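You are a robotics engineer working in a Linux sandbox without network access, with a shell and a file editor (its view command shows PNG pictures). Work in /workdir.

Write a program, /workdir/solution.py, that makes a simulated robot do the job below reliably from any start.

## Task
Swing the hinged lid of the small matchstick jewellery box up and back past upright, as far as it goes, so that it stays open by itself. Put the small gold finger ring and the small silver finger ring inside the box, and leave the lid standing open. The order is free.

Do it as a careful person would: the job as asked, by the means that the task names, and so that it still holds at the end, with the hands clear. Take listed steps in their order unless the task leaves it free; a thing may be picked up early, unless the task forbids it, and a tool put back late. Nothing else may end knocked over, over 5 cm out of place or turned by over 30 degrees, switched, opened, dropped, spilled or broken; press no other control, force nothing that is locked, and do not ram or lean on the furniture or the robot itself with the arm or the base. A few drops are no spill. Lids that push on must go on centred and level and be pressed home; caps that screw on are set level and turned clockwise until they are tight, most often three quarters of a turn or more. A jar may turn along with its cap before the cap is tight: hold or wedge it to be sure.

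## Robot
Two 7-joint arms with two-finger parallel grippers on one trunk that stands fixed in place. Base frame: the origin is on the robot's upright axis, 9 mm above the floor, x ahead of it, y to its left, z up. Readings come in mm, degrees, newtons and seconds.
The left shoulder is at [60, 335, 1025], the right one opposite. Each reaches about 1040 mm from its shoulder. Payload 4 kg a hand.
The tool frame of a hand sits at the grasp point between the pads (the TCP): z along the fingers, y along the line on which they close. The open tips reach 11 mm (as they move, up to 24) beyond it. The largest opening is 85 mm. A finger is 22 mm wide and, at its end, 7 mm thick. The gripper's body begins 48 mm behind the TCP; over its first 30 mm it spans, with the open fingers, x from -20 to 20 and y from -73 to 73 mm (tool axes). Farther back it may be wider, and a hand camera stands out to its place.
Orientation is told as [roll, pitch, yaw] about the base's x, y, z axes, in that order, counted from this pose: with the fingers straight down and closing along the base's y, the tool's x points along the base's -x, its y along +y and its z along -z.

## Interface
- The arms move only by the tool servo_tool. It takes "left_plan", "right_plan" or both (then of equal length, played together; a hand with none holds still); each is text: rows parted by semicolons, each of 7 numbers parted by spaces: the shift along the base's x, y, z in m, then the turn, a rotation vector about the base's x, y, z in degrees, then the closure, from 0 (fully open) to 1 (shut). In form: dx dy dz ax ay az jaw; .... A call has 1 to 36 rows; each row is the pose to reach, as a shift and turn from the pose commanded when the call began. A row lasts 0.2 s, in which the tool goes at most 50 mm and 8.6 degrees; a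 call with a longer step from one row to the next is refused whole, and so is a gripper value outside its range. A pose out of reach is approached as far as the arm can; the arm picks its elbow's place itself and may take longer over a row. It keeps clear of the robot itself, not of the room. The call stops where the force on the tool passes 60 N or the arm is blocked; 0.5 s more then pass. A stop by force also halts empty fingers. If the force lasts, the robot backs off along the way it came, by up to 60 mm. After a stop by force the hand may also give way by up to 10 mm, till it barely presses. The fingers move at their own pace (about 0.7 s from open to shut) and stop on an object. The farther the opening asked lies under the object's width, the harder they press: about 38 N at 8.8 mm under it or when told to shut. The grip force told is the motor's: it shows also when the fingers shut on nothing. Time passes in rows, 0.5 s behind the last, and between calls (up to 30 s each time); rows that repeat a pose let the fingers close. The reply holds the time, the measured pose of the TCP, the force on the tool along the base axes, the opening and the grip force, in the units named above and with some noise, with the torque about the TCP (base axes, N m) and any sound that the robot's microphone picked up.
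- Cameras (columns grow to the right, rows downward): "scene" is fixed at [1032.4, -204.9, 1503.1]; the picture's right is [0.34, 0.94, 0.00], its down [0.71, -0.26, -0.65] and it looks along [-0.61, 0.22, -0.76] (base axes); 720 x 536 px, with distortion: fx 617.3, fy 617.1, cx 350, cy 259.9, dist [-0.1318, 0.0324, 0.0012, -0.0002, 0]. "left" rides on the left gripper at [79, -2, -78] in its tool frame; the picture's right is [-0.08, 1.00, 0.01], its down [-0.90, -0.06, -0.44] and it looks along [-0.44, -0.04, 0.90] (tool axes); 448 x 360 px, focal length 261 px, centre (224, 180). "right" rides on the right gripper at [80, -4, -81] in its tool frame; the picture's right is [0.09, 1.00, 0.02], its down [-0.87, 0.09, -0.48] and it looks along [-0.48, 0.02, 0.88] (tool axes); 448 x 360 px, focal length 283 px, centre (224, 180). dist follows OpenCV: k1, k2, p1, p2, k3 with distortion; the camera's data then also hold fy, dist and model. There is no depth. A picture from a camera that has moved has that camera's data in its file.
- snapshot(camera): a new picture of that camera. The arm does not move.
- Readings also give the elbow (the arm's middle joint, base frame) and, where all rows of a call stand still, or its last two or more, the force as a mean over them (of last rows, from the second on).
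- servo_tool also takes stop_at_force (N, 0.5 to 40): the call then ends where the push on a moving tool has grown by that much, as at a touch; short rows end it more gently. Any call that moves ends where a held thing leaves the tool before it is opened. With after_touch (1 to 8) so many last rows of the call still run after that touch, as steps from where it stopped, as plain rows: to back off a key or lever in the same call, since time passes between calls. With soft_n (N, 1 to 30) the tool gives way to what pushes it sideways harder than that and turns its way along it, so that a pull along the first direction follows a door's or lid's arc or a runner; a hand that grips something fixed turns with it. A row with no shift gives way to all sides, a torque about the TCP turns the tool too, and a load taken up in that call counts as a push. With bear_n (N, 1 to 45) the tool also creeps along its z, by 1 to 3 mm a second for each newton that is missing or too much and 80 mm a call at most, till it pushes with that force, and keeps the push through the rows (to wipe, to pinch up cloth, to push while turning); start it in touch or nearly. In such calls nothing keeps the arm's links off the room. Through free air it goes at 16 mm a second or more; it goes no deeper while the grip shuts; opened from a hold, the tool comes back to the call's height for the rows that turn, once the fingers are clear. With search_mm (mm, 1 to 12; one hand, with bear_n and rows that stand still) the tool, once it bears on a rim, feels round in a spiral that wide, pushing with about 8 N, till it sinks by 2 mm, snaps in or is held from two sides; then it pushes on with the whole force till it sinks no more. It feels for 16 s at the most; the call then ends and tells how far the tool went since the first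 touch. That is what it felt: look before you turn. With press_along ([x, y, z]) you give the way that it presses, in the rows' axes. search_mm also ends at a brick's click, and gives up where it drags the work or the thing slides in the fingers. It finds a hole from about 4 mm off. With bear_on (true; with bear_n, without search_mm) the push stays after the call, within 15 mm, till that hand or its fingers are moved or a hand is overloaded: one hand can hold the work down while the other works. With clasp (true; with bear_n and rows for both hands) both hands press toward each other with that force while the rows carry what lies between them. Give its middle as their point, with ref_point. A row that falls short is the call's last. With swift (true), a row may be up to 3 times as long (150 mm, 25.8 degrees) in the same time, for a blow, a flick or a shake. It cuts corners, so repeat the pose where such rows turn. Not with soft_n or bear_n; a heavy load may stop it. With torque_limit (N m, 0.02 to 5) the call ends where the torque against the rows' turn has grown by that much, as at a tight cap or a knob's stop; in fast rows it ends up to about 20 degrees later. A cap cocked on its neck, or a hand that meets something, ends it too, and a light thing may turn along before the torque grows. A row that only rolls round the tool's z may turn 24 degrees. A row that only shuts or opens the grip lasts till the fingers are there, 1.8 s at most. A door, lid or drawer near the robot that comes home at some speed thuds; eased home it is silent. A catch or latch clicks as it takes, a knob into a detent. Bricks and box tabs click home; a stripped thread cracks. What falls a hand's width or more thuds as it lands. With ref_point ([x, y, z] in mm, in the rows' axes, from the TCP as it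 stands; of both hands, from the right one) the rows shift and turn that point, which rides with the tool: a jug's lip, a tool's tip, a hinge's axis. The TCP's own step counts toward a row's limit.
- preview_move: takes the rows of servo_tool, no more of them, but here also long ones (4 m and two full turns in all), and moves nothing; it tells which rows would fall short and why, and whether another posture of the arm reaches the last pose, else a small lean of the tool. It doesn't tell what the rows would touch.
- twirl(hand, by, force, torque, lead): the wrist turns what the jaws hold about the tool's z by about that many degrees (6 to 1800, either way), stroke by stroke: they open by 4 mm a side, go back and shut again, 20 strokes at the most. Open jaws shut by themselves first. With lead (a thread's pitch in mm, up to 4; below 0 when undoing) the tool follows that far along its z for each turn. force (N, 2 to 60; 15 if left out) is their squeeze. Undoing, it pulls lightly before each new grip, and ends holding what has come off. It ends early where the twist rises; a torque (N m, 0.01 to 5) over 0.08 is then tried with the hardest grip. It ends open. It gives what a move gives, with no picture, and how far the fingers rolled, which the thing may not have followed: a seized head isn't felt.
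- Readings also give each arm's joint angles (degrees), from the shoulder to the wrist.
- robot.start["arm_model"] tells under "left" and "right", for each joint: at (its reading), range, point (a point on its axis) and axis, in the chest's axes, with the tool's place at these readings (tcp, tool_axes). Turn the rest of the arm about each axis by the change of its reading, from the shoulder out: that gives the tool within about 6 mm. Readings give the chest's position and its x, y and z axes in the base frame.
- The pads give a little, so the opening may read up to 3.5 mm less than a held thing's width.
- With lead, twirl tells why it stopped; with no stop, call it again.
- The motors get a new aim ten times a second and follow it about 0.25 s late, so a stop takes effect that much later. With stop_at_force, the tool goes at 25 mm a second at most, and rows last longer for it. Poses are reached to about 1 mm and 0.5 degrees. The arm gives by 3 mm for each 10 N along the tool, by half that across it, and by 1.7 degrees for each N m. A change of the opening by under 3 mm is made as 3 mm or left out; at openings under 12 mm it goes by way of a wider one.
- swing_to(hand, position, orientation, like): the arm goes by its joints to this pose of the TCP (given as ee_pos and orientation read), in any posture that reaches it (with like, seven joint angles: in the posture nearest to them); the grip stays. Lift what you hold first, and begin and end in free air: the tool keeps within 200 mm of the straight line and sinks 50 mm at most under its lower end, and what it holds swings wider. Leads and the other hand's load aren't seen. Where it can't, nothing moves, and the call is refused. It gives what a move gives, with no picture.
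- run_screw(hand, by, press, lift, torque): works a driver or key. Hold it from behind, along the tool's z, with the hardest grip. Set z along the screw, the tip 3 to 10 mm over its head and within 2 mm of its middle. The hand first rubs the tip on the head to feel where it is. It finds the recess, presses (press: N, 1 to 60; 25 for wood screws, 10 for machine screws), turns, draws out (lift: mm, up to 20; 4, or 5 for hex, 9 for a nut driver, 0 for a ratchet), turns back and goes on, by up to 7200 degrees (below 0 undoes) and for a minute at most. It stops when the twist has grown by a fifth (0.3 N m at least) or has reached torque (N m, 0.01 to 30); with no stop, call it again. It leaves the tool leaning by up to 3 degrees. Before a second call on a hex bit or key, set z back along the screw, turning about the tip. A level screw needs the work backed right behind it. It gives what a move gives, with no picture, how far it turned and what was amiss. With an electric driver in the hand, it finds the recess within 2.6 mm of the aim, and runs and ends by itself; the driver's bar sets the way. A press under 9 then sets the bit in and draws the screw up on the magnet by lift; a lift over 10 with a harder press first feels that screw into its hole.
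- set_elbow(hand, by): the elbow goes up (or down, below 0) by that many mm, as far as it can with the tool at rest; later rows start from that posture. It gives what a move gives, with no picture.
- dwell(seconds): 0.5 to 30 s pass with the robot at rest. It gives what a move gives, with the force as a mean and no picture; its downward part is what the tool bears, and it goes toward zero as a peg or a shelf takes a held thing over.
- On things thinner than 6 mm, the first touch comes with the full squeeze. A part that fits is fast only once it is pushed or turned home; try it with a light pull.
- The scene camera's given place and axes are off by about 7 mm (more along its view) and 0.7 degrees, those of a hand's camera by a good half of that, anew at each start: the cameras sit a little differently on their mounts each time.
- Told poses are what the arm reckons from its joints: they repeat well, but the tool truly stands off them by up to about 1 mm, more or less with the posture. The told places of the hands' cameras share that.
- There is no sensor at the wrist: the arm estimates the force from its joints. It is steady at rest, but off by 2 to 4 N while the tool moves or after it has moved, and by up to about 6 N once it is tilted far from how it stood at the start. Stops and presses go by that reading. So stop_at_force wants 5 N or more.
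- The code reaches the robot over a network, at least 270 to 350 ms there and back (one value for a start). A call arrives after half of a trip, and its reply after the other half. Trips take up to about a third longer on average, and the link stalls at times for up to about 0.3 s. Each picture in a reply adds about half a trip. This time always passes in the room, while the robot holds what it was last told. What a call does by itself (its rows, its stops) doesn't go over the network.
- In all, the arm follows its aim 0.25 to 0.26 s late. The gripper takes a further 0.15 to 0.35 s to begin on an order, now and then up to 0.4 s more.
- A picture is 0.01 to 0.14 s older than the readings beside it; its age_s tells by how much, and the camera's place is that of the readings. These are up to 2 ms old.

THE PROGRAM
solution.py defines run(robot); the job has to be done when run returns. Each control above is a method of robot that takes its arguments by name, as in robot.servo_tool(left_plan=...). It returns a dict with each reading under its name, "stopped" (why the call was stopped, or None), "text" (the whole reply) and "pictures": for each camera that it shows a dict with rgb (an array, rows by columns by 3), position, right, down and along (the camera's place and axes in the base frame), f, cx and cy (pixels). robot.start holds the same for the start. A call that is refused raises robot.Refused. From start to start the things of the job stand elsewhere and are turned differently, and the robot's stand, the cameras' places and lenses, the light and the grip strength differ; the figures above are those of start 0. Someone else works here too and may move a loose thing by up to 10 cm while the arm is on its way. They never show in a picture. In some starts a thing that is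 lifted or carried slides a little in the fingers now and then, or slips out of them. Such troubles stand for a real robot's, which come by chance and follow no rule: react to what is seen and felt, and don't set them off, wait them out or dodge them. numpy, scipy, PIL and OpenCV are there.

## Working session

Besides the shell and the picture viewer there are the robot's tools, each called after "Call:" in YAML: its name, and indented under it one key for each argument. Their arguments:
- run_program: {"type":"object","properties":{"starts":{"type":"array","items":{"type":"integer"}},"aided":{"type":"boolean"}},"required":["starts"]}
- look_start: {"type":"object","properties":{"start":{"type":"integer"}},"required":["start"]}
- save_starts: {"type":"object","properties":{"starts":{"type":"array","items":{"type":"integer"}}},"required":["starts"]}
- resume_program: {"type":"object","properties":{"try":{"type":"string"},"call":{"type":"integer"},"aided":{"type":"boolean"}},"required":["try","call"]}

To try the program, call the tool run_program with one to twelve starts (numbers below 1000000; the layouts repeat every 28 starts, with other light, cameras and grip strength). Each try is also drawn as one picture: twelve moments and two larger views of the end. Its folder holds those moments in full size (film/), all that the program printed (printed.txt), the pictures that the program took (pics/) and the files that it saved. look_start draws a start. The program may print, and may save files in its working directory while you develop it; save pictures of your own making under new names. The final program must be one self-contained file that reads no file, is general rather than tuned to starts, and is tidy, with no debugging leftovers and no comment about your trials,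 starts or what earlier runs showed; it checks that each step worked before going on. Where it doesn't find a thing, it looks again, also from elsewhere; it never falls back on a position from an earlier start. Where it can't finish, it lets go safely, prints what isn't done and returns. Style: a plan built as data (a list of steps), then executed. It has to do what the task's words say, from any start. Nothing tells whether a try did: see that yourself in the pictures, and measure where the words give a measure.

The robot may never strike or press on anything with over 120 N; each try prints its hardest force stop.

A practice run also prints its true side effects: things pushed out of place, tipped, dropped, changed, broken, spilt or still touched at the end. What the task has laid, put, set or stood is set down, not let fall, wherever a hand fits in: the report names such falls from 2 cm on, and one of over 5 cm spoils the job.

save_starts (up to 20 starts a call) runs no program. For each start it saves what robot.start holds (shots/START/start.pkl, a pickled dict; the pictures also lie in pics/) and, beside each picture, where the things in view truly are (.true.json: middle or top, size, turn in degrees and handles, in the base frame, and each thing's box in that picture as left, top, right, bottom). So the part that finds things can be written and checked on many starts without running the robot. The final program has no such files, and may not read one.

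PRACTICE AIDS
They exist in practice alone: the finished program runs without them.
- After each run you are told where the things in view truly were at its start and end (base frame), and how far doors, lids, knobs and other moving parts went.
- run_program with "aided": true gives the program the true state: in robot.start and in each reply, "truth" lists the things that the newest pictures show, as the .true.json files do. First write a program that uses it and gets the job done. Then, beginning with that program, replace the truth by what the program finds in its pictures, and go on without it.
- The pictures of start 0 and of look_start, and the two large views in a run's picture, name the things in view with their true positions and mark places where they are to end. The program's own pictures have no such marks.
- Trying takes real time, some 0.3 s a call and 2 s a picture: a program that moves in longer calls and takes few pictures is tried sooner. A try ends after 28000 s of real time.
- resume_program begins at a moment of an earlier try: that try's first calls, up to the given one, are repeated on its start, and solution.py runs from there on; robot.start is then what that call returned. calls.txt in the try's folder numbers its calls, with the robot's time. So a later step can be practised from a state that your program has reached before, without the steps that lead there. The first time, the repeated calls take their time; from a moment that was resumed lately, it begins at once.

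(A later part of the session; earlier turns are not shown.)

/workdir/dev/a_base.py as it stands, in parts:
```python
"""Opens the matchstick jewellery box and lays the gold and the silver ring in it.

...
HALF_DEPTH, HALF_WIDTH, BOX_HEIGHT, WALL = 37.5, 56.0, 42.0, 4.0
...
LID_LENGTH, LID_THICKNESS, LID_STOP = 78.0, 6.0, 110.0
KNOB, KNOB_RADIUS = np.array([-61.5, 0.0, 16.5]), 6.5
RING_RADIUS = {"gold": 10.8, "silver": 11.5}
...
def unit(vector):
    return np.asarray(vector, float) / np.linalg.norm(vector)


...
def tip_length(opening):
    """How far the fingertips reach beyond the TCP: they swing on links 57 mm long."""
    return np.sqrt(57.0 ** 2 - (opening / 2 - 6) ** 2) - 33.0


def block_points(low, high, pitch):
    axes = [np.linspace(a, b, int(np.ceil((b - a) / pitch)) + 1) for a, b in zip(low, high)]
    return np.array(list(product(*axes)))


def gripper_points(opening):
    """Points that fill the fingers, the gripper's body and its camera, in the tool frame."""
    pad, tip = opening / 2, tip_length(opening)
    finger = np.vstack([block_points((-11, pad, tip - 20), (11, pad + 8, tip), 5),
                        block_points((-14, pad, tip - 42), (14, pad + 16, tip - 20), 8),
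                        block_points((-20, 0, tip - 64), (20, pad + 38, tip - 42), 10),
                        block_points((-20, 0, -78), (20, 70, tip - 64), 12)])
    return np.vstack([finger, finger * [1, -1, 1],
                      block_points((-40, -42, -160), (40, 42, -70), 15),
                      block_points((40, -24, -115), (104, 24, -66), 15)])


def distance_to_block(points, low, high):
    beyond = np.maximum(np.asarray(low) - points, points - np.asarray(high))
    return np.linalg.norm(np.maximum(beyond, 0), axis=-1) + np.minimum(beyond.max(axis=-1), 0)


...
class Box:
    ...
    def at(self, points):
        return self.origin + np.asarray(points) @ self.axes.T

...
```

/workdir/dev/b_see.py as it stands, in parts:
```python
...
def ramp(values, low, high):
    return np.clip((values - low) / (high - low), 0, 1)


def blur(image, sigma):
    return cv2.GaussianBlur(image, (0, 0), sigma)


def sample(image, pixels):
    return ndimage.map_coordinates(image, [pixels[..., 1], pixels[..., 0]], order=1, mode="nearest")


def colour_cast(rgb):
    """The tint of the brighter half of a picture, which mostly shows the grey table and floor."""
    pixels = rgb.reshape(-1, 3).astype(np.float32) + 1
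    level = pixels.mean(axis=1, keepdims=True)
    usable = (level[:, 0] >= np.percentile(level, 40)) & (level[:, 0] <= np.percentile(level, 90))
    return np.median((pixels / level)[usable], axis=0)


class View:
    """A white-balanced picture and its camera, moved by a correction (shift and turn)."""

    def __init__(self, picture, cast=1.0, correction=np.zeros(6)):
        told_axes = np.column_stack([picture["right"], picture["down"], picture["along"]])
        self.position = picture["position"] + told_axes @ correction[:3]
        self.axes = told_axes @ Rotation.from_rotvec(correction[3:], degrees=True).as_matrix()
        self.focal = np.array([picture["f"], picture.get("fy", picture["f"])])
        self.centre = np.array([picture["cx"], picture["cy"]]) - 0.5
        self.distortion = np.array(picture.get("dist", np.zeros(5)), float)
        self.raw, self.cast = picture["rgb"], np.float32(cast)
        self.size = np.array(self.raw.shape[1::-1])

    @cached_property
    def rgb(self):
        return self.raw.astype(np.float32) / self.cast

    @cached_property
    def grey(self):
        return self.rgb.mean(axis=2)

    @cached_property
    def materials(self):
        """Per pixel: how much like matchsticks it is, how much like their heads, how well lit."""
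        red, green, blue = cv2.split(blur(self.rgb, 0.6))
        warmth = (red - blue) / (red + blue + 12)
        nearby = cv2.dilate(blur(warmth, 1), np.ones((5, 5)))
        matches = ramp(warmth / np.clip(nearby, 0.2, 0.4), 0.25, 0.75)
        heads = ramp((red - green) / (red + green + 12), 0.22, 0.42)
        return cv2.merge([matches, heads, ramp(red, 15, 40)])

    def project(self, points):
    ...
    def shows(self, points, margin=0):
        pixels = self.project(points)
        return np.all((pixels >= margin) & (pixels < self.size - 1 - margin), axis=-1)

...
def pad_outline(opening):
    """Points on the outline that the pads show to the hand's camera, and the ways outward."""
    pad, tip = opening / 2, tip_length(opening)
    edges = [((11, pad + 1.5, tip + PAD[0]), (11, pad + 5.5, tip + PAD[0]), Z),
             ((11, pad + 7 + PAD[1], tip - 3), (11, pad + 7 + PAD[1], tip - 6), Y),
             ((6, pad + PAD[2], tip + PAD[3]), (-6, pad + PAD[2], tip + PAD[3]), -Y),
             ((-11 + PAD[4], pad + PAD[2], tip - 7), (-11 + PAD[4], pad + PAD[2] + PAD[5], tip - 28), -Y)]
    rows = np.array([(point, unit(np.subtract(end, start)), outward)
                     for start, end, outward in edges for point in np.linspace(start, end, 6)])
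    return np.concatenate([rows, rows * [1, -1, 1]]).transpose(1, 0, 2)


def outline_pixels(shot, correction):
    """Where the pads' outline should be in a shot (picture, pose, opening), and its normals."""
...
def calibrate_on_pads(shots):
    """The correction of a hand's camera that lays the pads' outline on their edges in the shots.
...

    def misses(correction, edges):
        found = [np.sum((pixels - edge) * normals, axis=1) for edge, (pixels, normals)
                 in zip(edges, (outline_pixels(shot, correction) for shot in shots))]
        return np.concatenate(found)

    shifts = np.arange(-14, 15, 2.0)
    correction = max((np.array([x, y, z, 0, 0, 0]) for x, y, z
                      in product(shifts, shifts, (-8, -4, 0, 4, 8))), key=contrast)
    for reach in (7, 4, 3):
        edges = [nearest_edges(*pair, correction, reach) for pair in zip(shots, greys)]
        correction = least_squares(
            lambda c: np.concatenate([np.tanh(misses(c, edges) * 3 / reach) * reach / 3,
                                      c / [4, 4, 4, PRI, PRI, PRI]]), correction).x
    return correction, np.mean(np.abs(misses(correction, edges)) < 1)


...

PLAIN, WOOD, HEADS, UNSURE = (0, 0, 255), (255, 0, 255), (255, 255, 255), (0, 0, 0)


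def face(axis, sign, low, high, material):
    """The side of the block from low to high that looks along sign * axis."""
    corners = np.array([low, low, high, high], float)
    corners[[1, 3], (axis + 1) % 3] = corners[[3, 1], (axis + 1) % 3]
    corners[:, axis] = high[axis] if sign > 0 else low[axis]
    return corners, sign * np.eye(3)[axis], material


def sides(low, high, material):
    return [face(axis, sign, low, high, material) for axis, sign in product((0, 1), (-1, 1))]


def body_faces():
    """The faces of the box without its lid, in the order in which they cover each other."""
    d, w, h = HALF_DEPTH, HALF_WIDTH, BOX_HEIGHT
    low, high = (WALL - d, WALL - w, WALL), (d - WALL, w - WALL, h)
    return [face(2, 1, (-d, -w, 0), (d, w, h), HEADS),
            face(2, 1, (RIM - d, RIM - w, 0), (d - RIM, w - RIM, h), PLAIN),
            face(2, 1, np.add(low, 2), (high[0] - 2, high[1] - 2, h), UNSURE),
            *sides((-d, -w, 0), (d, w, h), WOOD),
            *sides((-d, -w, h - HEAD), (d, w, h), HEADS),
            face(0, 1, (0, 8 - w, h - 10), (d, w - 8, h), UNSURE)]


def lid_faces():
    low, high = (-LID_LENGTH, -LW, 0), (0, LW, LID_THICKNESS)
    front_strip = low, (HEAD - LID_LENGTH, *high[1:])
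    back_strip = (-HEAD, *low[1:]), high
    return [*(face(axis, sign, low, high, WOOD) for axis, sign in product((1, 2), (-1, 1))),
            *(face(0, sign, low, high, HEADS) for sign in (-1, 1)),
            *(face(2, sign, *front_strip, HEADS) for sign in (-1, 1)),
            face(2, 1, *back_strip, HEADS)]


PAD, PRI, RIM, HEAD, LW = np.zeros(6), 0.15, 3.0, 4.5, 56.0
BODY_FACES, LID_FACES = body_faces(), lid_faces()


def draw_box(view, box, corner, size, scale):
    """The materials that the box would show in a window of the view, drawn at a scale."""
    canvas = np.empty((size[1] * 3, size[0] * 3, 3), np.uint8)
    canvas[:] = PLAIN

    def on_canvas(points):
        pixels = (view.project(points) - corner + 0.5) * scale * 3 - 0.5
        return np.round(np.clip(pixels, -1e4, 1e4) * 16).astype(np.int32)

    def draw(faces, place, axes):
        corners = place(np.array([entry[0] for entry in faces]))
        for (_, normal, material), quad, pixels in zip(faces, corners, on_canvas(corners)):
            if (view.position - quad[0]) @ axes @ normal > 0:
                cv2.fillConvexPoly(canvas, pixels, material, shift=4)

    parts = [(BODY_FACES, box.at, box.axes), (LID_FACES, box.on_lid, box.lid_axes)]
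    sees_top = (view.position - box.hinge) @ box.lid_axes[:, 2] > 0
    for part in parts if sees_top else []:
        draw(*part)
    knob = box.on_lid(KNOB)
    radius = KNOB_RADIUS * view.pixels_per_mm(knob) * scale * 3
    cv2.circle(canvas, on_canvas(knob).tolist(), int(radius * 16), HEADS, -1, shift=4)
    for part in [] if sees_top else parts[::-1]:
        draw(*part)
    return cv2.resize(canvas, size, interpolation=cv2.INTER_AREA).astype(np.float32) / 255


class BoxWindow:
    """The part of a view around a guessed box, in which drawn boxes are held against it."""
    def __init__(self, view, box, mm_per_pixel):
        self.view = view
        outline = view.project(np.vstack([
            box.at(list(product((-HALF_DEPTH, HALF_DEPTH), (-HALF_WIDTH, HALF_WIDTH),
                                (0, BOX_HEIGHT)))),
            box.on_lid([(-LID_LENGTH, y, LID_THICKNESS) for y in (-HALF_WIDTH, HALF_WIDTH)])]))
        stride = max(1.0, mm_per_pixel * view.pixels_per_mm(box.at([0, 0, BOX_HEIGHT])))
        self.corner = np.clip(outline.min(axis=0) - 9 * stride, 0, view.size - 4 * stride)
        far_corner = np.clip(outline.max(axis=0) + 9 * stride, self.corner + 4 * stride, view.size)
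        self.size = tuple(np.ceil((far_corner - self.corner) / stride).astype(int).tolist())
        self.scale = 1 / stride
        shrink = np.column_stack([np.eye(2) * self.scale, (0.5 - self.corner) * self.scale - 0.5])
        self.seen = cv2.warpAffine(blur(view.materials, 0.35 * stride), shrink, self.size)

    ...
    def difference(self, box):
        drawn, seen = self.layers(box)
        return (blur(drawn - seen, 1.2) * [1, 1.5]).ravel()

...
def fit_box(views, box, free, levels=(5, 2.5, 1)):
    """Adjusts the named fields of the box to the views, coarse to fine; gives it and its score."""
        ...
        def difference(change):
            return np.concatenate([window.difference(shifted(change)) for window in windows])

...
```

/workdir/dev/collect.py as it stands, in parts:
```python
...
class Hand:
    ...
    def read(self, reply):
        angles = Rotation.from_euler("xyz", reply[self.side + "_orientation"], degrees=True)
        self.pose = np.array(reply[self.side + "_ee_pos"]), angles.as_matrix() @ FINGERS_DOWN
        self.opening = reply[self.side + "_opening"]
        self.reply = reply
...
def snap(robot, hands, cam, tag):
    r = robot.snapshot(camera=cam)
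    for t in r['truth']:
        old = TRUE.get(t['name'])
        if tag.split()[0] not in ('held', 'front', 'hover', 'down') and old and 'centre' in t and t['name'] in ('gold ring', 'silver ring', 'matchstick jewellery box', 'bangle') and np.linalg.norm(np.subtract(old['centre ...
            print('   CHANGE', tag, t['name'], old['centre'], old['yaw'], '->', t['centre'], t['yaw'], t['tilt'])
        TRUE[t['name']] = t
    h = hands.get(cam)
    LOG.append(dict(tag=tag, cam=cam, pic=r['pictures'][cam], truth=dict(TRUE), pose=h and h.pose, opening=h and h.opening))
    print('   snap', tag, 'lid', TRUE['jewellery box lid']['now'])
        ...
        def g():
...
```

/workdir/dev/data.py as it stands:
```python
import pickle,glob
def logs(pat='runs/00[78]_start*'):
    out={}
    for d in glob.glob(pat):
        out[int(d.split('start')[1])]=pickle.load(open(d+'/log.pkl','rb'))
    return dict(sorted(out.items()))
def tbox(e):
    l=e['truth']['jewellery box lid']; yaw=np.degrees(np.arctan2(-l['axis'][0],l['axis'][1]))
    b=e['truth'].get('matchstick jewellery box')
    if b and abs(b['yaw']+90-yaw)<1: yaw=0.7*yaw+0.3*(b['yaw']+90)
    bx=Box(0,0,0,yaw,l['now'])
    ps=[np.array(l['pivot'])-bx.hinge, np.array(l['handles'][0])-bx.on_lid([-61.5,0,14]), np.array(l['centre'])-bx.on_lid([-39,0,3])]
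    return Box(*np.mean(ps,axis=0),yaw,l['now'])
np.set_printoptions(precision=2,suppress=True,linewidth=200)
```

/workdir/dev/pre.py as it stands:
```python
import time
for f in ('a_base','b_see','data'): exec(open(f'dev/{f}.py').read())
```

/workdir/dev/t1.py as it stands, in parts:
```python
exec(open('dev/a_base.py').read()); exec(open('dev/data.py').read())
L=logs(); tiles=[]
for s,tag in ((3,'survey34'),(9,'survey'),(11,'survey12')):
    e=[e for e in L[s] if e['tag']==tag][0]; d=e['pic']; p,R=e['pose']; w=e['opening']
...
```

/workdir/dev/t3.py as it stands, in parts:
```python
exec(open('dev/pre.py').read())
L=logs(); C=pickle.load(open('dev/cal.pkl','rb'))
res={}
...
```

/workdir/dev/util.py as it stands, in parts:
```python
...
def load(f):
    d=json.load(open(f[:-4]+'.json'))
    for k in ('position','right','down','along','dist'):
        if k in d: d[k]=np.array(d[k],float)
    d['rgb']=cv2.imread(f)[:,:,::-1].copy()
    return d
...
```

View /workdir/dev/m0.png

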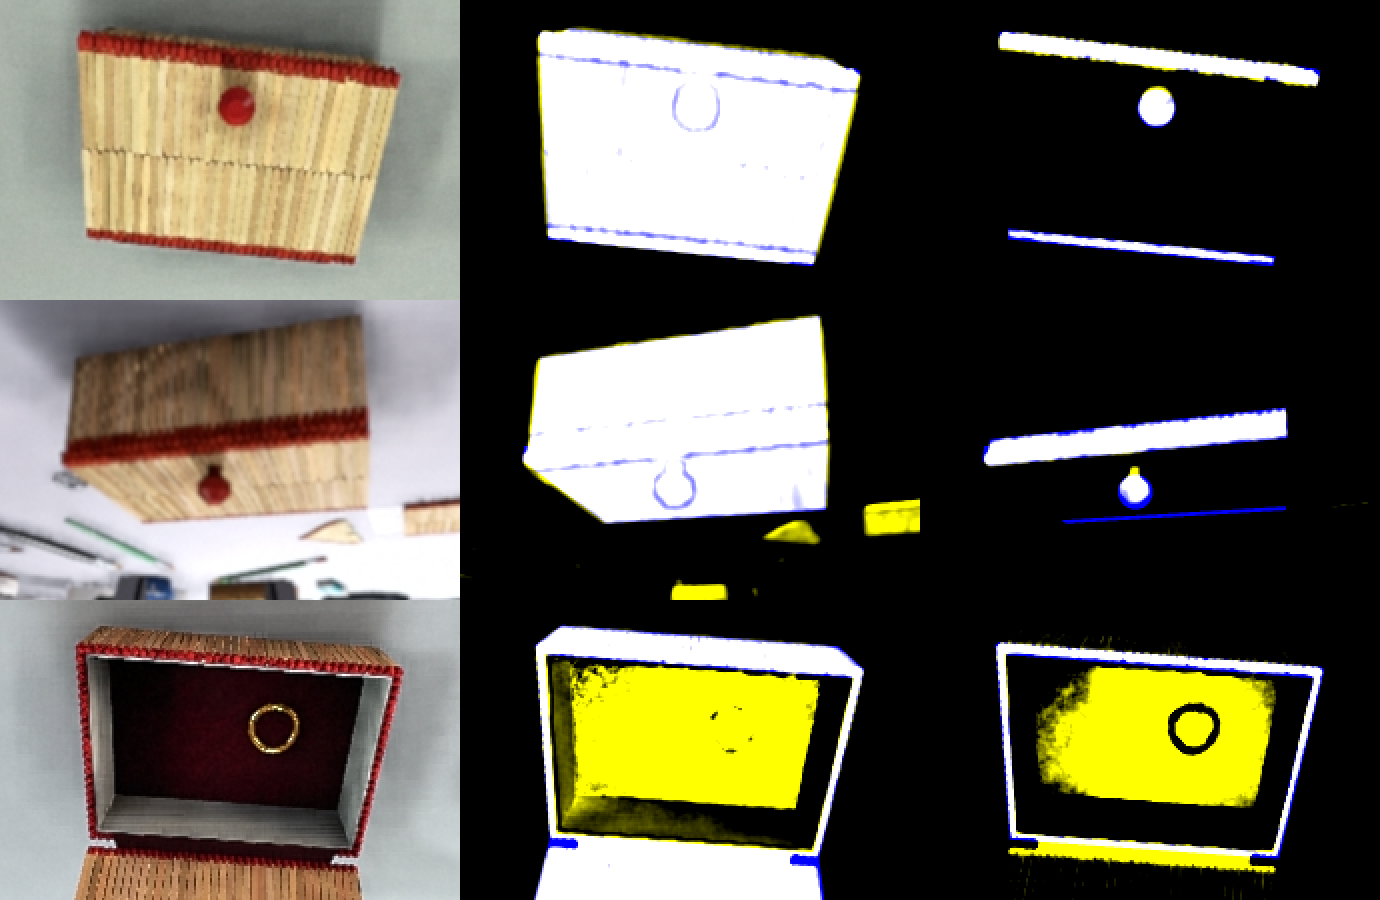

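```bash
cd /workdir && python3 - <<'E'
import re
s=open('dev/a_base.py').read()
a=s.index("def gripper_points"); b=s.index("def distance_to_block")
s=s[:a]+'''def corners(low, high):
    return np.array(list(product(*zip(low, high))), float)


def finger_blocks(opening):
    """Blocks (low corner, high corner) around both fingers and their links, in the tool frame."""
    pad, tip = opening / 2, tip_length(opening)
    one = np.array([[(-11, pad, tip - 12), (11, pad + 8, tip)],
                    [(-12, pad, tip - 38), (12, pad + 16, tip - 8)],
                    [(-19, pad / 2, tip - 64), (19, pad + 40, tip - 40)],
                    [(-20, 0, -78), (20, 70, tip - 64)]])
    other = np.sort(one * [1, -1, 1], axis=1)
    return [*one, *other]


def gripper_points(opening):
    """Points that fill the fingers, the gripper's body and its camera, in the tool frame."""
    body = block_points((-42, -42, -160), (42, 42, -66), 12)
    return np.vstack([*(block_points(*block, 9) for block in finger_blocks(opening)),
                      body[np.hypot(body[:, 0], body[:, 1]) < 47],
                      block_points((40, -24, -115), (104, 24, -66), 16)])


'''+s[b:]
open('dev/a_base.py','w').write(s)
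s=open('dev/b_see.py').read()
s=s.replace("correction=np.zeros(6)):\n        told","correction=np.zeros(6), covers=()):\n        told")
s=s.replace("        self.size = np.array(self.raw.shape[1::-1])\n","""        self.size = np.array(self.raw.shape[1::-1])
        self.covers = covers

    @cached_property
    def uncovered(self):
        mask = np.ones(self.raw.shape[:2], np.float32)
        for points in self.covers:
            pixels = np.clip(self.project(points), -1e4, 1e4).round().astype(np.int32)
            cv2.fillConvexPoly(mask, cv2.convexHull(pixels), 0)
        return cv2.erode(mask, np.ones((3, 3)))
""")
s=s.replace("ramp(red, 15, 40)])","ramp(red, 15, 40) * self.uncovered])")
s=s.replace("""        nearby = cv2.dilate(blur(warmth, 1), np.ones((5, 5)))
        matches = ramp(warmth / np.clip(nearby, 0.2, 0.4), 0.25, 0.75)
        heads = ramp((red - green) / (red + green + 12), 0.22, 0.42)
""","""        redness = (red - green) / (red + green + 12)
        matches = ramp(warmth / np.clip(peak_nearby(warmth), 0.2, 0.32), 0.25, 0.75)
        heads = ramp(redness / np.clip(peak_nearby(redness), 0.4, 0.55), 0.45, 0.75)
""")
s=s.replace("def sample(","def peak_nearby(image):\n    return cv2.dilate(blur(image, 1), np.ones((5, 5)))\n\n\ndef sample(")
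s=s.replace("corners = np.array([low, low, high, high], float)","quad = np.array([low, low, high, high], float)").replace("corners[[1, 3], (axis + 1) % 3] = corners[[3, 1]","quad[[1, 3], (axis + 1) % 3] = quad[[3, 1]").replace("corners[:, axis] =","quad[:, axis] =").replace("return corners, sign","return quad, sign")
s=s.replace("corners = place(np","quads = place(np").replace("zip(faces, corners, on_canvas(corners))","zip(faces, quads, on_canvas(quads))")
open('dev/b_see.py','w').write(s)
E
cat >> dev/data.py <<'E'
def mkview(e,cast,c):
    cov=[e['pose'][0]+corners(*b)@e['pose'][1].T for b in finger_blocks(e['opening'])] if e['pose'] is not None else []
    return View(e['pic'],cast,c,cov)
E
cat > dev/t4.py <<'E'
exec(open('dev/pre.py').read())
L=logs(); C=pickle.load(open('dev/cal.pkl','rb'))
names='d w h rim head lf lb lw l0 l1 hf hb kx kz kr'.split()
m=np.array([37.5,56,42,3,4.5,-78,-2,56,0,6,4.5,4.5,-61.5,16.5,6.5])
def setm(m):
    global BODY_FACES,LID_FACES,KNOB,KNOB_RADIUS
    d,w,h,rim,head,lf,lb,lw,l0,l1,hf,hb,kx,kz,kr=m
    BODY_FACES=[face(2,1,(-d,-w,0),(d,w,h),HEADS),face(2,1,(rim-d,rim-w,0),(d-rim,w-rim,h),PLAIN),face(2,1,(-31.5,-50,0),(31.5,50,42),UNSURE),*sides((-d,-w,0),(d,w,h),WOOD),*sides((-d,-w,h-head),(d,w,h),HEADS)]
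    low,high=(lf,-lw,l0),(lb,lw,l1)
    LID_FACES=[*(face(a,s,low,high,WOOD) for a,s in product((1,2),(-1,1))),*(face(0,s,low,high,HEADS) for s in(-1,1)),*(face(2,s,low,(lf+hf,lw,l1),HEADS) for s in(-1,1)),*(face(2,s,(lb-hb,-lw,l0),high,HEADS) for s in(-1,1)),face(2,-1,(-2,-47,0),(2,47,0),UNSURE)]
    KNOB=np.array([kx,0,kz]);KNOB_RADIUS=kr
keys=[k for k in C if k[1]!='scene']; cc={k:C[k][0].copy()+[0,2,-2,0,0,0] for k in keys}
items=[]
for s in L:
  for e in L[s]:
    t=e['tag'].split()[0]
    if t in('top','pre','pre2','wait','out','out2','check','front','survey') and e['truth']['matchstick jewellery box' if 'matchstick jewellery box' in e['truth'] else 'gold ring']['tilt']==0:
        v=mkview(e,C[s,e['cam']][1],cc[s,e['cam']]); tb=tbox(e)
        if v.shows(tb.origin,10): items.append((keys.index((s,e['cam'])),e,BoxWindow(v,tb,1),tb))
print(len(items)); n=len(m)
for it in range(6):
    H=np.zeros((n+6*len(keys),)*2); g=np.zeros(len(H)); tot=0
    for i,e,w,tb in items:
        def f(x):
            setm(m+x[:n]); w.view=View(e['pic'],correction=cc[keys[i]]+x[n:]); return w.difference(tb)
        st=np.array([.6]*(n+3)+[.25]*3)
        J=np.array([(f(x)-f(-x)) for x in np.diag(st)])/2/st[:,None]; r=f(st*0); tot+=r@r
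        ix=np.r_[:n,n+6*i:n+6*i+6]; H[np.ix_(ix,ix)]+=J@J.T; g[ix]+=J@r
    pw=np.r_[np.zeros(n),np.tile(3/np.array([3,3,5,.3,.3,.3])**2,len(keys))]
    x=-np.linalg.solve(H+np.diag(pw+1e-3),g+pw*np.r_[m*0,np.concatenate([cc[k] for k in keys])])
    m=m+x[:n]
    for i,k in enumerate(keys): cc[k]=cc[k]+x[n+6*i:n+6*i+6]
    print(round(tot),m)
print(dict(zip(names,m.round(2).tolist())))
A=np.array([cc[k] for k in keys]); D=A-[C[k][0] for k in keys]
print('true',A.mean(0),A.std(0)); print('true-finger',D.mean(0),D.std(0))
pickle.dump(cc,open('dev/caltrue.pkl','wb'))
E
time python3 dev/t4.py
```

```text
150
121200 [ 36.64  55.09  41.8    2.27   5.   -76.97  -1.72  55.57   1.41   5.2    4.3    2.53 -61.22  14.88   5.95]
68153 [ 36.45  54.82  41.51   2.28   4.94 -76.43  -1.07  55.48   1.98   4.67   4.27   2.55 -60.96  13.62   5.8 ]
59771 [ 36.42  54.71  41.58   2.31   5.09 -76.26  -1.06  55.41   1.91   4.56   4.16   2.54 -60.86  13.17   5.81]
59027 [ 36.39  54.67  41.55   2.31   5.09 -76.2   -1.03  55.39   1.91   4.52   4.16   2.54 -60.81  13.04   5.82]
59055 [ 36.37  54.64  41.56   2.3    5.12 -76.18  -1.03  55.38   1.91   4.52   4.15   2.53 -60.79  13.     5.82]
58965 [ 36.37  54.64  41.55   2.3    5.11 -76.17  -1.03  55.38   1.9    4.5    4.15   2.53 -60.78  12.98   5.83]
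{'d': 36.37, 'w': 54.64, 'h': 41.55, 'rim': 2.3, 'head': 5.11, 'lf': -76.17, 'lb': -1.03, 'lw': 55.38, 'l0': 1.9, 'l1': 4.5, 'hf': 4.15, 'hb': 2.53, 'kx': -60.78, 'kz': 12.98, 'kr': 5.83}
true [ 0.57 -0.56  0.96  0.02  0.03  0.06] [2.71 2.28 5.29 0.28 0.29 0.22]
true-finger [-0.13  1.88  0.63 -0.    0.02  0.03] [0.99 1.03 1.03 0.27 0.28 0.19]
real	1m14.742s
user	2m25.476s
sys	0m0.675s
```

```bash
cd /workdir && cat > dev/t5.py <<'E'
exec(open('dev/pre.py').read())
L=logs(); C=pickle.load(open('dev/cal.pkl','rb')); T=pickle.load(open('dev/caltrue.pkl','rb'))
D=[]
for s in L:
  for e in L[s]:
    if e['tag'].startswith('survey'):
        shot=(e['pic'],e['pose'],e['opening']); px,n=outline_pixels(shot,C[s,e['cam']][0])
        off=np.arange(-4,4.01,.1); pr=sample(View(e['pic']).grey,px[:,None]+off[:,None]*n[:,None])
        D.append((shot,T[s,e['cam']],px+n*off[ndimage.gaussian_filter1d(pr,8,axis=1,order=1,mode='nearest').argmax(1),None]))
def mk(P):
    def pad_outline(opening):
        k=(opening/85)**2
        pad,tip=opening/2+P[6]*k,tip_length(opening)+P[7]*k
        edges=[((11,pad+1.5,tip+P[0]),(11,pad+5.5,tip+P[0]),Z),((11,pad+7+P[1],tip-3),(11,pad+7+P[1],tip-6),Y),((6,pad+P[2],tip+P[3]),(-6,pad+P[2],tip+P[3]),-Y),((-11+P[4],pad+P[2],tip-7),(-11+P[4],pad+P[2]+P[5],tip-28),-Y)]
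        rows=np.array([(p,unit(np.subtract(b,a)),o) for a,b,o in edges for p in np.linspace(a,b,6)])
        return np.concatenate([rows,rows*[1,-1,1]]).transpose(1,0,2)
    return pad_outline
def f(P):
    global pad_outline
    pad_outline=mk(P); r=[]
    for shot,c,ed in D:
        px,n=outline_pixels(shot,c); r.append(((px-ed)*n).sum(1))
    return np.concatenate(r)
r=least_squares(f,np.zeros(8),loss='soft_l1',diff_step=None); print(r.x,np.median(abs(r.fun)))
r=least_squares(lambda p:f(np.r_[p,0,0,0]),np.zeros(5),loss='soft_l1'); print(r.x,np.median(abs(r.fun)))
np.set_printoptions(precision=1); print(np.median(r.fun.reshape(-1,3,48),0)[:,::3])
E
python3 dev/t5.py
```

```text
[-3.2  -0.73  0.15  0.23 -0.06 -0.04 -0.32  0.05] 0.9707562771160161
[-3.18 -0.83  0.19  1.   -0.83] 0.9938075878760402
[[ 0.3  0.4  0.5  0.4  0.   0.2  0.2  0.1 -0.  -0.2  0.8  0.8 -0.1 -0.1  0.1  0.1]
 [ 0.4  0.1  0.3  0.2 -0.2 -0.2 -0.1  0.   0.3 -0.1 -0.3 -0.2  0.2  0.2  0.3  0.2]
 [ 0.4  0.3  0.   0.  -0.   0.2 -0.  -0.1  0.3  0.2 -0.4 -0.5  0.4  0.3  0.1  0.3]]
```

```bash
cd /workdir && python3 - <<'E'
s=open('dev/a_base.py').read()
s=s.replace("np.array([-61.5, 0.0, 16.5]), 6.5","np.array([-61.0, 0.0, 13.5]), 6.5")
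open('dev/a_base.py','w').write(s)
s=open('dev/b_see.py').read()
a=s.index("    edges = [((11"); b=s.index("    rows = np.array([(point")
s=s[:a]+'''    edges = [((11, pad + 1.5, tip - 3.2), (11, pad + 5, tip - 3.2), Z),
             ((11, pad + 6.2, tip - 5), (11, pad + 6.2, tip - 8), Y),
             ((6, pad + 0.2, tip + 0.8), (-5, pad + 0.2, tip + 0.8), -Y),
             ((-11.8, pad + 0.2, tip - 7), (-11.8, pad + 0.2, tip - 28), -Y)]
'''+s[b:]
s=s.replace("[4, 4, 4, PRI, PRI, PRI]","[4, 4, 6, 0.15, 0.15, 0.15]").replace("(-8, -4, 0, 4, 8)","(-12, -6, 0, 6, 12)")
a=s.index("def body_faces"); b=s.index("def draw_box")
s=s[:a]+'''def body_faces():
    """The faces that the box shows, without its lid; later ones are drawn over earlier ones."""
    x, y, top, rim, band = 36.4, 54.7, 41.6, 2.3, 5.1
    return [face(2, 1, (-x, -y, 0), (x, y, top), HEADS),
            face(2, 1, (rim - x, rim - y, 0), (x - rim, y - rim, top), PLAIN),
            face(2, 1, (5 - x, 5 - y, 0), (x - 5, y - 5, top), UNSURE),
            *sides((-x, -y, 0), (x, y, top), WOOD),
            *sides((-x, -y, top - band), (x, y, top), HEADS),
            face(0, 1, (0, -TAPE_HALF_WIDTH, top - 10), (x, TAPE_HALF_WIDTH, top), UNSURE)]


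def lid_faces():
    low, high = (-76.2, -55.4, 1.9), (-1.0, 55.4, 4.5)
    strips = (low, (-72.0, *high[1:])), ((-3.5, *low[1:]), high)
    return [*(face(axis, sign, low, high, WOOD) for axis, sign in product((1, 2), (-1, 1))),
            *(face(0, sign, low, high, HEADS) for sign in (-1, 1)),
            *(face(2, sign, *strip, HEADS) for sign, strip in product((-1, 1), strips)),
            face(2, -1, (-2, -TAPE_HALF_WIDTH, 0), (2, TAPE_HALF_WIDTH, 0), UNSURE)]


BODY_FACES, LID_FACES = body_faces(), lid_faces()


'''+s[b:]
s=s.replace("(255, 255, 255), (0, 0, 0)\n","(255, 255, 255), (0, 0, 0)\nTAPE_HALF_WIDTH = 47.0\n")
s=s.replace("radius = KNOB_RADIUS * view","radius = 0.9 * KNOB_RADIUS * view")
s=s.replace('''            box.at(list(product((-HALF_DEPTH, HALF_DEPTH), (-HALF_WIDTH, HALF_WIDTH),
                                (0, BOX_HEIGHT)))),''','''            box.at(corners((-HALF_DEPTH, -HALF_WIDTH, 0), (HALF_DEPTH, HALF_WIDTH, BOX_HEIGHT))),''')
open('dev/b_see.py','w').write(s)
E
cat > dev/t2.py <<'E'
exec(open('dev/pre.py').read())
L=logs(); C={}; Q=[]
for s in L:
  for cam in ('left','right'):
    es=[e for e in L[s] if e['tag'].startswith('survey') and e['cam']==cam]
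    c,q=calibrate_on_pads([(e['pic'],e['pose'],e['opening']) for e in es]); Q.append(q)
    C[s,cam]=c,colour_cast(es[0]['pic']['rgb'])
  C[s,'scene']=np.zeros(6),colour_cast(L[s][0]['pic']['rgb'])
print(np.array(Q))
pickle.dump(C,open('dev/cal.pkl','wb'))
R={}
for s in L:
  for e in L[s]:
    t=e['tag'].split()[0]
    if e['truth'].get('matchstick jewellery box',{}).get('tilt',0)>2 or t in('survey34','survey12','low','gripped','held','before'): continue
    tb=tbox(e); c,cast=C[s,e['cam']]; v=mkview(e,cast,c)
    if not v.shows(tb.origin,10): continue
    if t in('top','pre','pre2','survey','start'): free=('x','y','table','yaw'); g=replace(tb,x=tb.x+12,y=tb.y-10,table=760,yaw=0)
    else: free=('x','y','yaw','lid'); g=replace(tb,x=tb.x+6,y=tb.y-6,yaw=tb.yaw+3,lid=tb.lid+6)
    b,q=fit_box([v],g,free)
    R.setdefault(t,[]).append([*(b.origin-tb.origin),b.yaw-tb.yaw,b.lid-tb.lid,q])
np.set_printoptions(precision=1)
for t,v in R.items():
    v=np.array(v); print(f'{t:8}',len(v),'mean',v[:,:5].mean(0),'max',abs(v[:,:5]).max(0),'score %.2f %.2f'%(v[:,5].min(),np.median(v[:,5])))
E
export OMP_NUM_THREADS=1; time python3 dev/t2.py
```

```text
[1.   0.99 1.   0.94 1.   0.97 0.95 0.99 0.94 1.   1.   0.96 0.89 0.99 0.87 0.84 0.95 0.78 0.83 0.86 0.96 0.79 1.   0.94 0.99 0.94]
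start    13 mean [ 0.5  2.7 -0.8 -0.   0. ] max [15.4 19.6 13.   0.7  0. ] score 0.84 0.88
survey   23 mean [-0.4  0.3 -0.6  0.2  0. ] max [3.9 5.7 4.2 1.6 0. ] score 0.80 0.88
top      13 mean [-0.3 -0.1  1.2 -0.1  0. ] max [2.1 1.3 3.2 0.3 0. ] score 0.85 0.89
wait     13 mean [ 0.1 -0.3  0.   0.1  0.3] max [2.  2.7 0.  0.6 0.8] score 0.88 0.91
pre      13 mean [-0.7  0.1  0.5 -0.2  0. ] max [2.9 2.2 2.6 0.6 0. ] score 0.74 0.88
pre2     13 mean [-0.4  0.1  0.4 -0.1  0. ] max [2.6 2.  2.  0.6 0. ] score 0.73 0.89
knob     13 mean [ 0.1  0.1  0.  -0.2  2.9] max [ 2.9  2.4  0.   1.4 10.2] score 0.69 0.78
caged    13 mean [-0.1 -0.2  0.   0.1  0. ] max [1.2 1.4 0.  0.5 0.6] score 0.74 0.88
swung    13 mean [ 1.1 -0.2  0.  -0.  -1.1] max [2.6 1.5 0.  0.5 2. ] score 0.64 0.74
out      13 mean [ 0.6 -0.3  0.   0.  -0.7] max [2.4 2.4 0.  0.6 1.6] score 0.61 0.69
out2     13 mean [-0.2 -0.4  0.  -0.  -0. ] max [1.8 2.9 0.  0.7 1. ] score 0.63 0.71
open     13 mean [ 1.8  1.6  0.  -0.6 -0.4] max [17.2 19.2  0.   5.8  7.2] score 0.52 0.77
front    25 mean [-0.2  0.1  0.  -0.  -9.4] max [ 1.7  2.1  0.   0.5 17.4] score 0.70 0.84
hover    24 mean [-0.   0.2  0.  -0.1 -7. ] max [ 1.2  2.   0.   0.6 20.3] score 0.73 0.83
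down     24 mean [-0.5  0.1  0.  -0.1  6. ] max [1.6 2.  0.  0.8 6. ] score 0.70 0.87
check    24 mean [-0.2  0.1  0.  -0.1  4.5] max [ 1.7  1.3  0.   0.5 33.6] score 0.71 0.78
over     13 mean [ 0.1  0.2  0.  -0.1  0.1] max [ 1.3  2.2  0.   1.1 11.2] score 0.71 0.77
near     3 mean [-0.6  0.3  0.  -0.3  6. ] max [1.1 1.  0.  0.6 6. ] score 0.37 0.74
end      12 mean [ 2.9  1.6  0.  -0.2 -1. ] max [18.  19.7  0.   1.5  2.8] score 0.68 0.79
lifted   22 mean [ 0.2 -0.1  0.  -0.1 -0.7] max [2.2 2.8 0.  0.7 1.5] score 0.76 0.84
precage  11 mean [ 0.2 -0.3  0.   0.  -0.9] max [1.5 2.  0.  0.4 1.4] score 0.74 0.82
cage     11 mean [-0.  -0.1  0.   0.  -0.8] max [1.3 1.4 0.  0.6 1.4] score 0.70 0.82
real	1m8.171s
user	1m7.664s
sys	0m0.435s
```

```bash
cd /workdir && cat > dev/t6.py <<'E'
exec(open('dev/pre.py').read())
L=logs(); C=pickle.load(open('dev/cal.pkl','rb')); T=pickle.load(open('dev/caltrue.pkl','rb'))
np.set_printoptions(precision=1)
for s in L:
    g=lambda tag:[e for e in L[s] if e['tag']==tag][0]
    V={t:mkview(g(t),*C[s,g(t)['cam']][::-1]) for t in('top','pre','pre2','wait')}; tb=tbox(g('top'))
    o=''
    for ts in (['top'],['pre2'],['top','pre2'],['top','pre2','wait']):
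        b,q=fit_box([V[t] for t in ts],tb,('x','y','table','yaw'),(2,1)); o+=f' {b.origin-tb.origin}'
    cam=g('top')['cam']; rr=[]
    for e in L[s]:
      if e['tag'].startswith('survey') and e['cam']==cam:
        shot=(e['pic'],e['pose'],e['opening']); px,n=outline_pixels(shot,C[s,cam][0])
        off=np.arange(-4,4.01,.1); pr=sample(View(e['pic']).grey,px[:,None]+off[:,None]*n[:,None])
        rr.append(np.median(off[ndimage.gaussian_filter1d(pr,8,axis=1,order=1,mode='nearest').argmax(1)].reshape(8,6),1))
    print(s,o,'|',T[s,cam]-C[s,cam][0]); print('      ',*rr)
E
export OMP_NUM_THREADS=1; time python3 dev/t6.py
```

```text
1  [-0.8  0.3 -0.9] [-0.1  0.4 -0.5] [-0.8  0.5 -0.3] [-0.4  0.6 -0.2] | [-0.2  0.2 -0.6 -0.2 -0.  -0.2]
       [-0.2 -0.2 -0.1 -0.7  0.2 -0.5  0.3 -0.5] [-0.2  0.2  0.2 -0.1  0.1  0.1  0.1 -0.2] [ 0.   0.2  0.2  0.1  0.1  0.2 -0.1 -0.1]
2  [-1.3 -0.6  1. ] [-1.5 -1.5  0.2] [-1.2 -1.2  0.1] [-0.4 -0.3 -0.4] | [ 0.3 -0.1  1.  -0.3  0.2  0.2]
       [ 0.4  0.3 -0.2 -1.   0.3  1.2  0.3  0. ] [-0.2 -0.2  0.5  0.1 -0.4  0.3  0.2  0.3] [-0.3  0.2  0.4  0.  -0.4  0.6 -0.1 -0.1]
3  [-2.   0.2  1. ] [-1.5  0.2 -0.6] [-1.7  0.2 -0.4] [-0.8 -0.3 -0.8] | [ 0.6  0.3  1.5 -0.2 -0.3 -0.2]
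       [ 0.3 -0.   0.1 -0.4  0.3 -0.3  0.2 -0.5] [-0.2  0.1  0.1  0.  -0.2 -0.1  0.2 -0.3] [-0.3  0.5 -0.1  0.1 -0.1  0.2 -0.1 -0.3]
4  [ 0.4 -1.2  0.2] [ 0.8 -0.6 -0.1] [ 0.5 -1.   0. ] [ 0.6 -0.2 -0.5] | [-0.   0.3 -0.2  0.2  0.3  0.1]
       [ 0.3 -0.2  0.1 -0.8  0.2  0.2  0.  -0.2] [-0.2 -0.1  0.3 -0.3 -0.2  0.   0.3  0.3] [-0.2  0.1  0.2  0.  -0.2  0.2 -0.1  0.1]
5  [-0.4  0.8  0.1] [ 0.9  2.  -1. ] [-0.1  1.6 -0.5] [-0.1  1.  -0.7] | [-1.2  0.1 -0.7 -0.1 -0.1  0. ]
       [ 0.5 -0.1 -0.3 -1.2 -0.5 -1.   0.2  0.1] [ 0.3 -0.2 -0.  -0.4  0.   0.  -0.3 -0.4] [ 0.1 -0.3 -0.  -0.  -0.1  0.  -0.2 -0.2]
6  [-0.2 -0.   1. ] [ 0.5  0.2 -0.2] [-0.   0.1  0.1] [-0.1  0.3  0.2] | [ 0.3 -0.4  0.2 -0.1 -0.2 -0.1]
       [ 0.2 -0.5  0.4 -0.1  0.1 -0.4  0.  -0.6] [ 0.   0.4 -0.2 -0.4  0.   0.2 -0.1 -0.5] [-0.   0.3 -0.6 -0.4  0.   0.1 -0.2 -0.2]
7  [0.4 0.2 1.1] [ 0.7 -0.4  0.6] [ 0.6 -0.1  0.6] [ 0.2 -0.4  0.6] | [ 0.4 -0.8 -0.3 -0.1 -0.1  0. ]
       [ 0.4  0.3 -0.4 -1.2  0.3 -1.2  1.   0.4] [-0.2 -0.2  0.3  0.1 -0.2  0.  -0.2 -0.4] [-0.1  0.2 -0.2 -0.2 -0.1  0.5 -0.6 -0.5]
8  [ 0.2 -0.5  1.1] [ 0.  -0.1  0.7] [ 0.3 -0.3  0.6] [ 0.8 -0.5  0.5] | [ 0.5 -0.7  0.2 -0.  -0.2 -0.1]
       [-0.4 -0.1 -0.3 -0.5  0.  -2.   2.4  1.9] [ 0.2 -0.1  0.9  0.6  0.3  0.2  0.7  0.2] [-0.1  0.5  0.4  0.3 -0.   0.5  0.2  0. ]
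9  [0.9 0.2 2.4] [0.9 1.3 1.9] [0.9 0.8 1.9] [0.6 0.4 2.1] | [-2.7 -2.7  0.4 -0.3  0.6  0.1]
       [ 1.5  0.4  0.6 -1.9 -0.1 -2.   1.7  2.3] [-0.1 -0.1  0.3 -0.3 -0.2  0.1  0.   0.2] [ 0.1  0.3 -0.  -0.5 -0.3  0.5 -0.4  0.1]
10  [-0.4 -0.8  3.1] [-2.  -0.7  2.1] [-0.2 -0.7  1.4] [-0.7 -1.2  1.3] | [ 1.2 -1.1  2.2  0.1 -0.1 -0.2]
       [ 0.4 -0.1  0.3 -0.4 -0.1  0.   0.  -0.1] [-1.7 -0.  -0.1  0.1 -1.6  0.3  0.2  0.3] [-1.5  0.5 -0.   0.1 -1.5  0.8 -0.1  0. ]
11  [0.  0.5 0.6] [-1.2  0.3  0.3] [ 0.2  0.3 -0.2] [ 0.1  0.1 -0.3] | [ 0.6  0.2 -0.1 -0.  -0.2 -0.1]
       [ 0.2  0.6 -0.4 -1.2 -0.  -0.7  0.6  0.2] [ 0.  -0.2  0.8  0.4 -0.1  0.1  0.1 -0.4] [ 0.   0.2  0.1  0.  -0.2  0.5 -0.4 -0.3]
12  [-1.  -0.2  2.6] [-2.5  0.2  0.6] [-0.5 -0.2 -0.1] [ 0.1 -0.6 -0.3] | [ 0.8 -0.7  1.3 -0.3 -0.3 -0.2]
       [ 0.2 -0.  -0.1 -0.4  0.1 -0.5  0.3 -0.2] [-0.1 -0.1  0.3  0.2 -0.1  0.1  0.2 -0.1] [ 0.   0.4  0.  -0.1  0.1  0.6 -0.1 -0.3]
13  [-0.3  0.   2.7] [-1.7  0.2  1.5] [-0.  0.  1.] [-0.2 -0.8  0.6] | [-1.1 -1.5  1.1 -0.3  0.2 -0.2]
       [ 0.1 -0.1  0.3 -0.2  0.  -0.   0.1 -0. ] [ 0.   0.6  0.1 -0.   0.   0.2  0.3  0.3] [-0.   0.3  0.4  0.6 -0.2  0.5  0.   0.2]
real	0m5.241s
user	0m5.039s
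sys	0m0.184s
```

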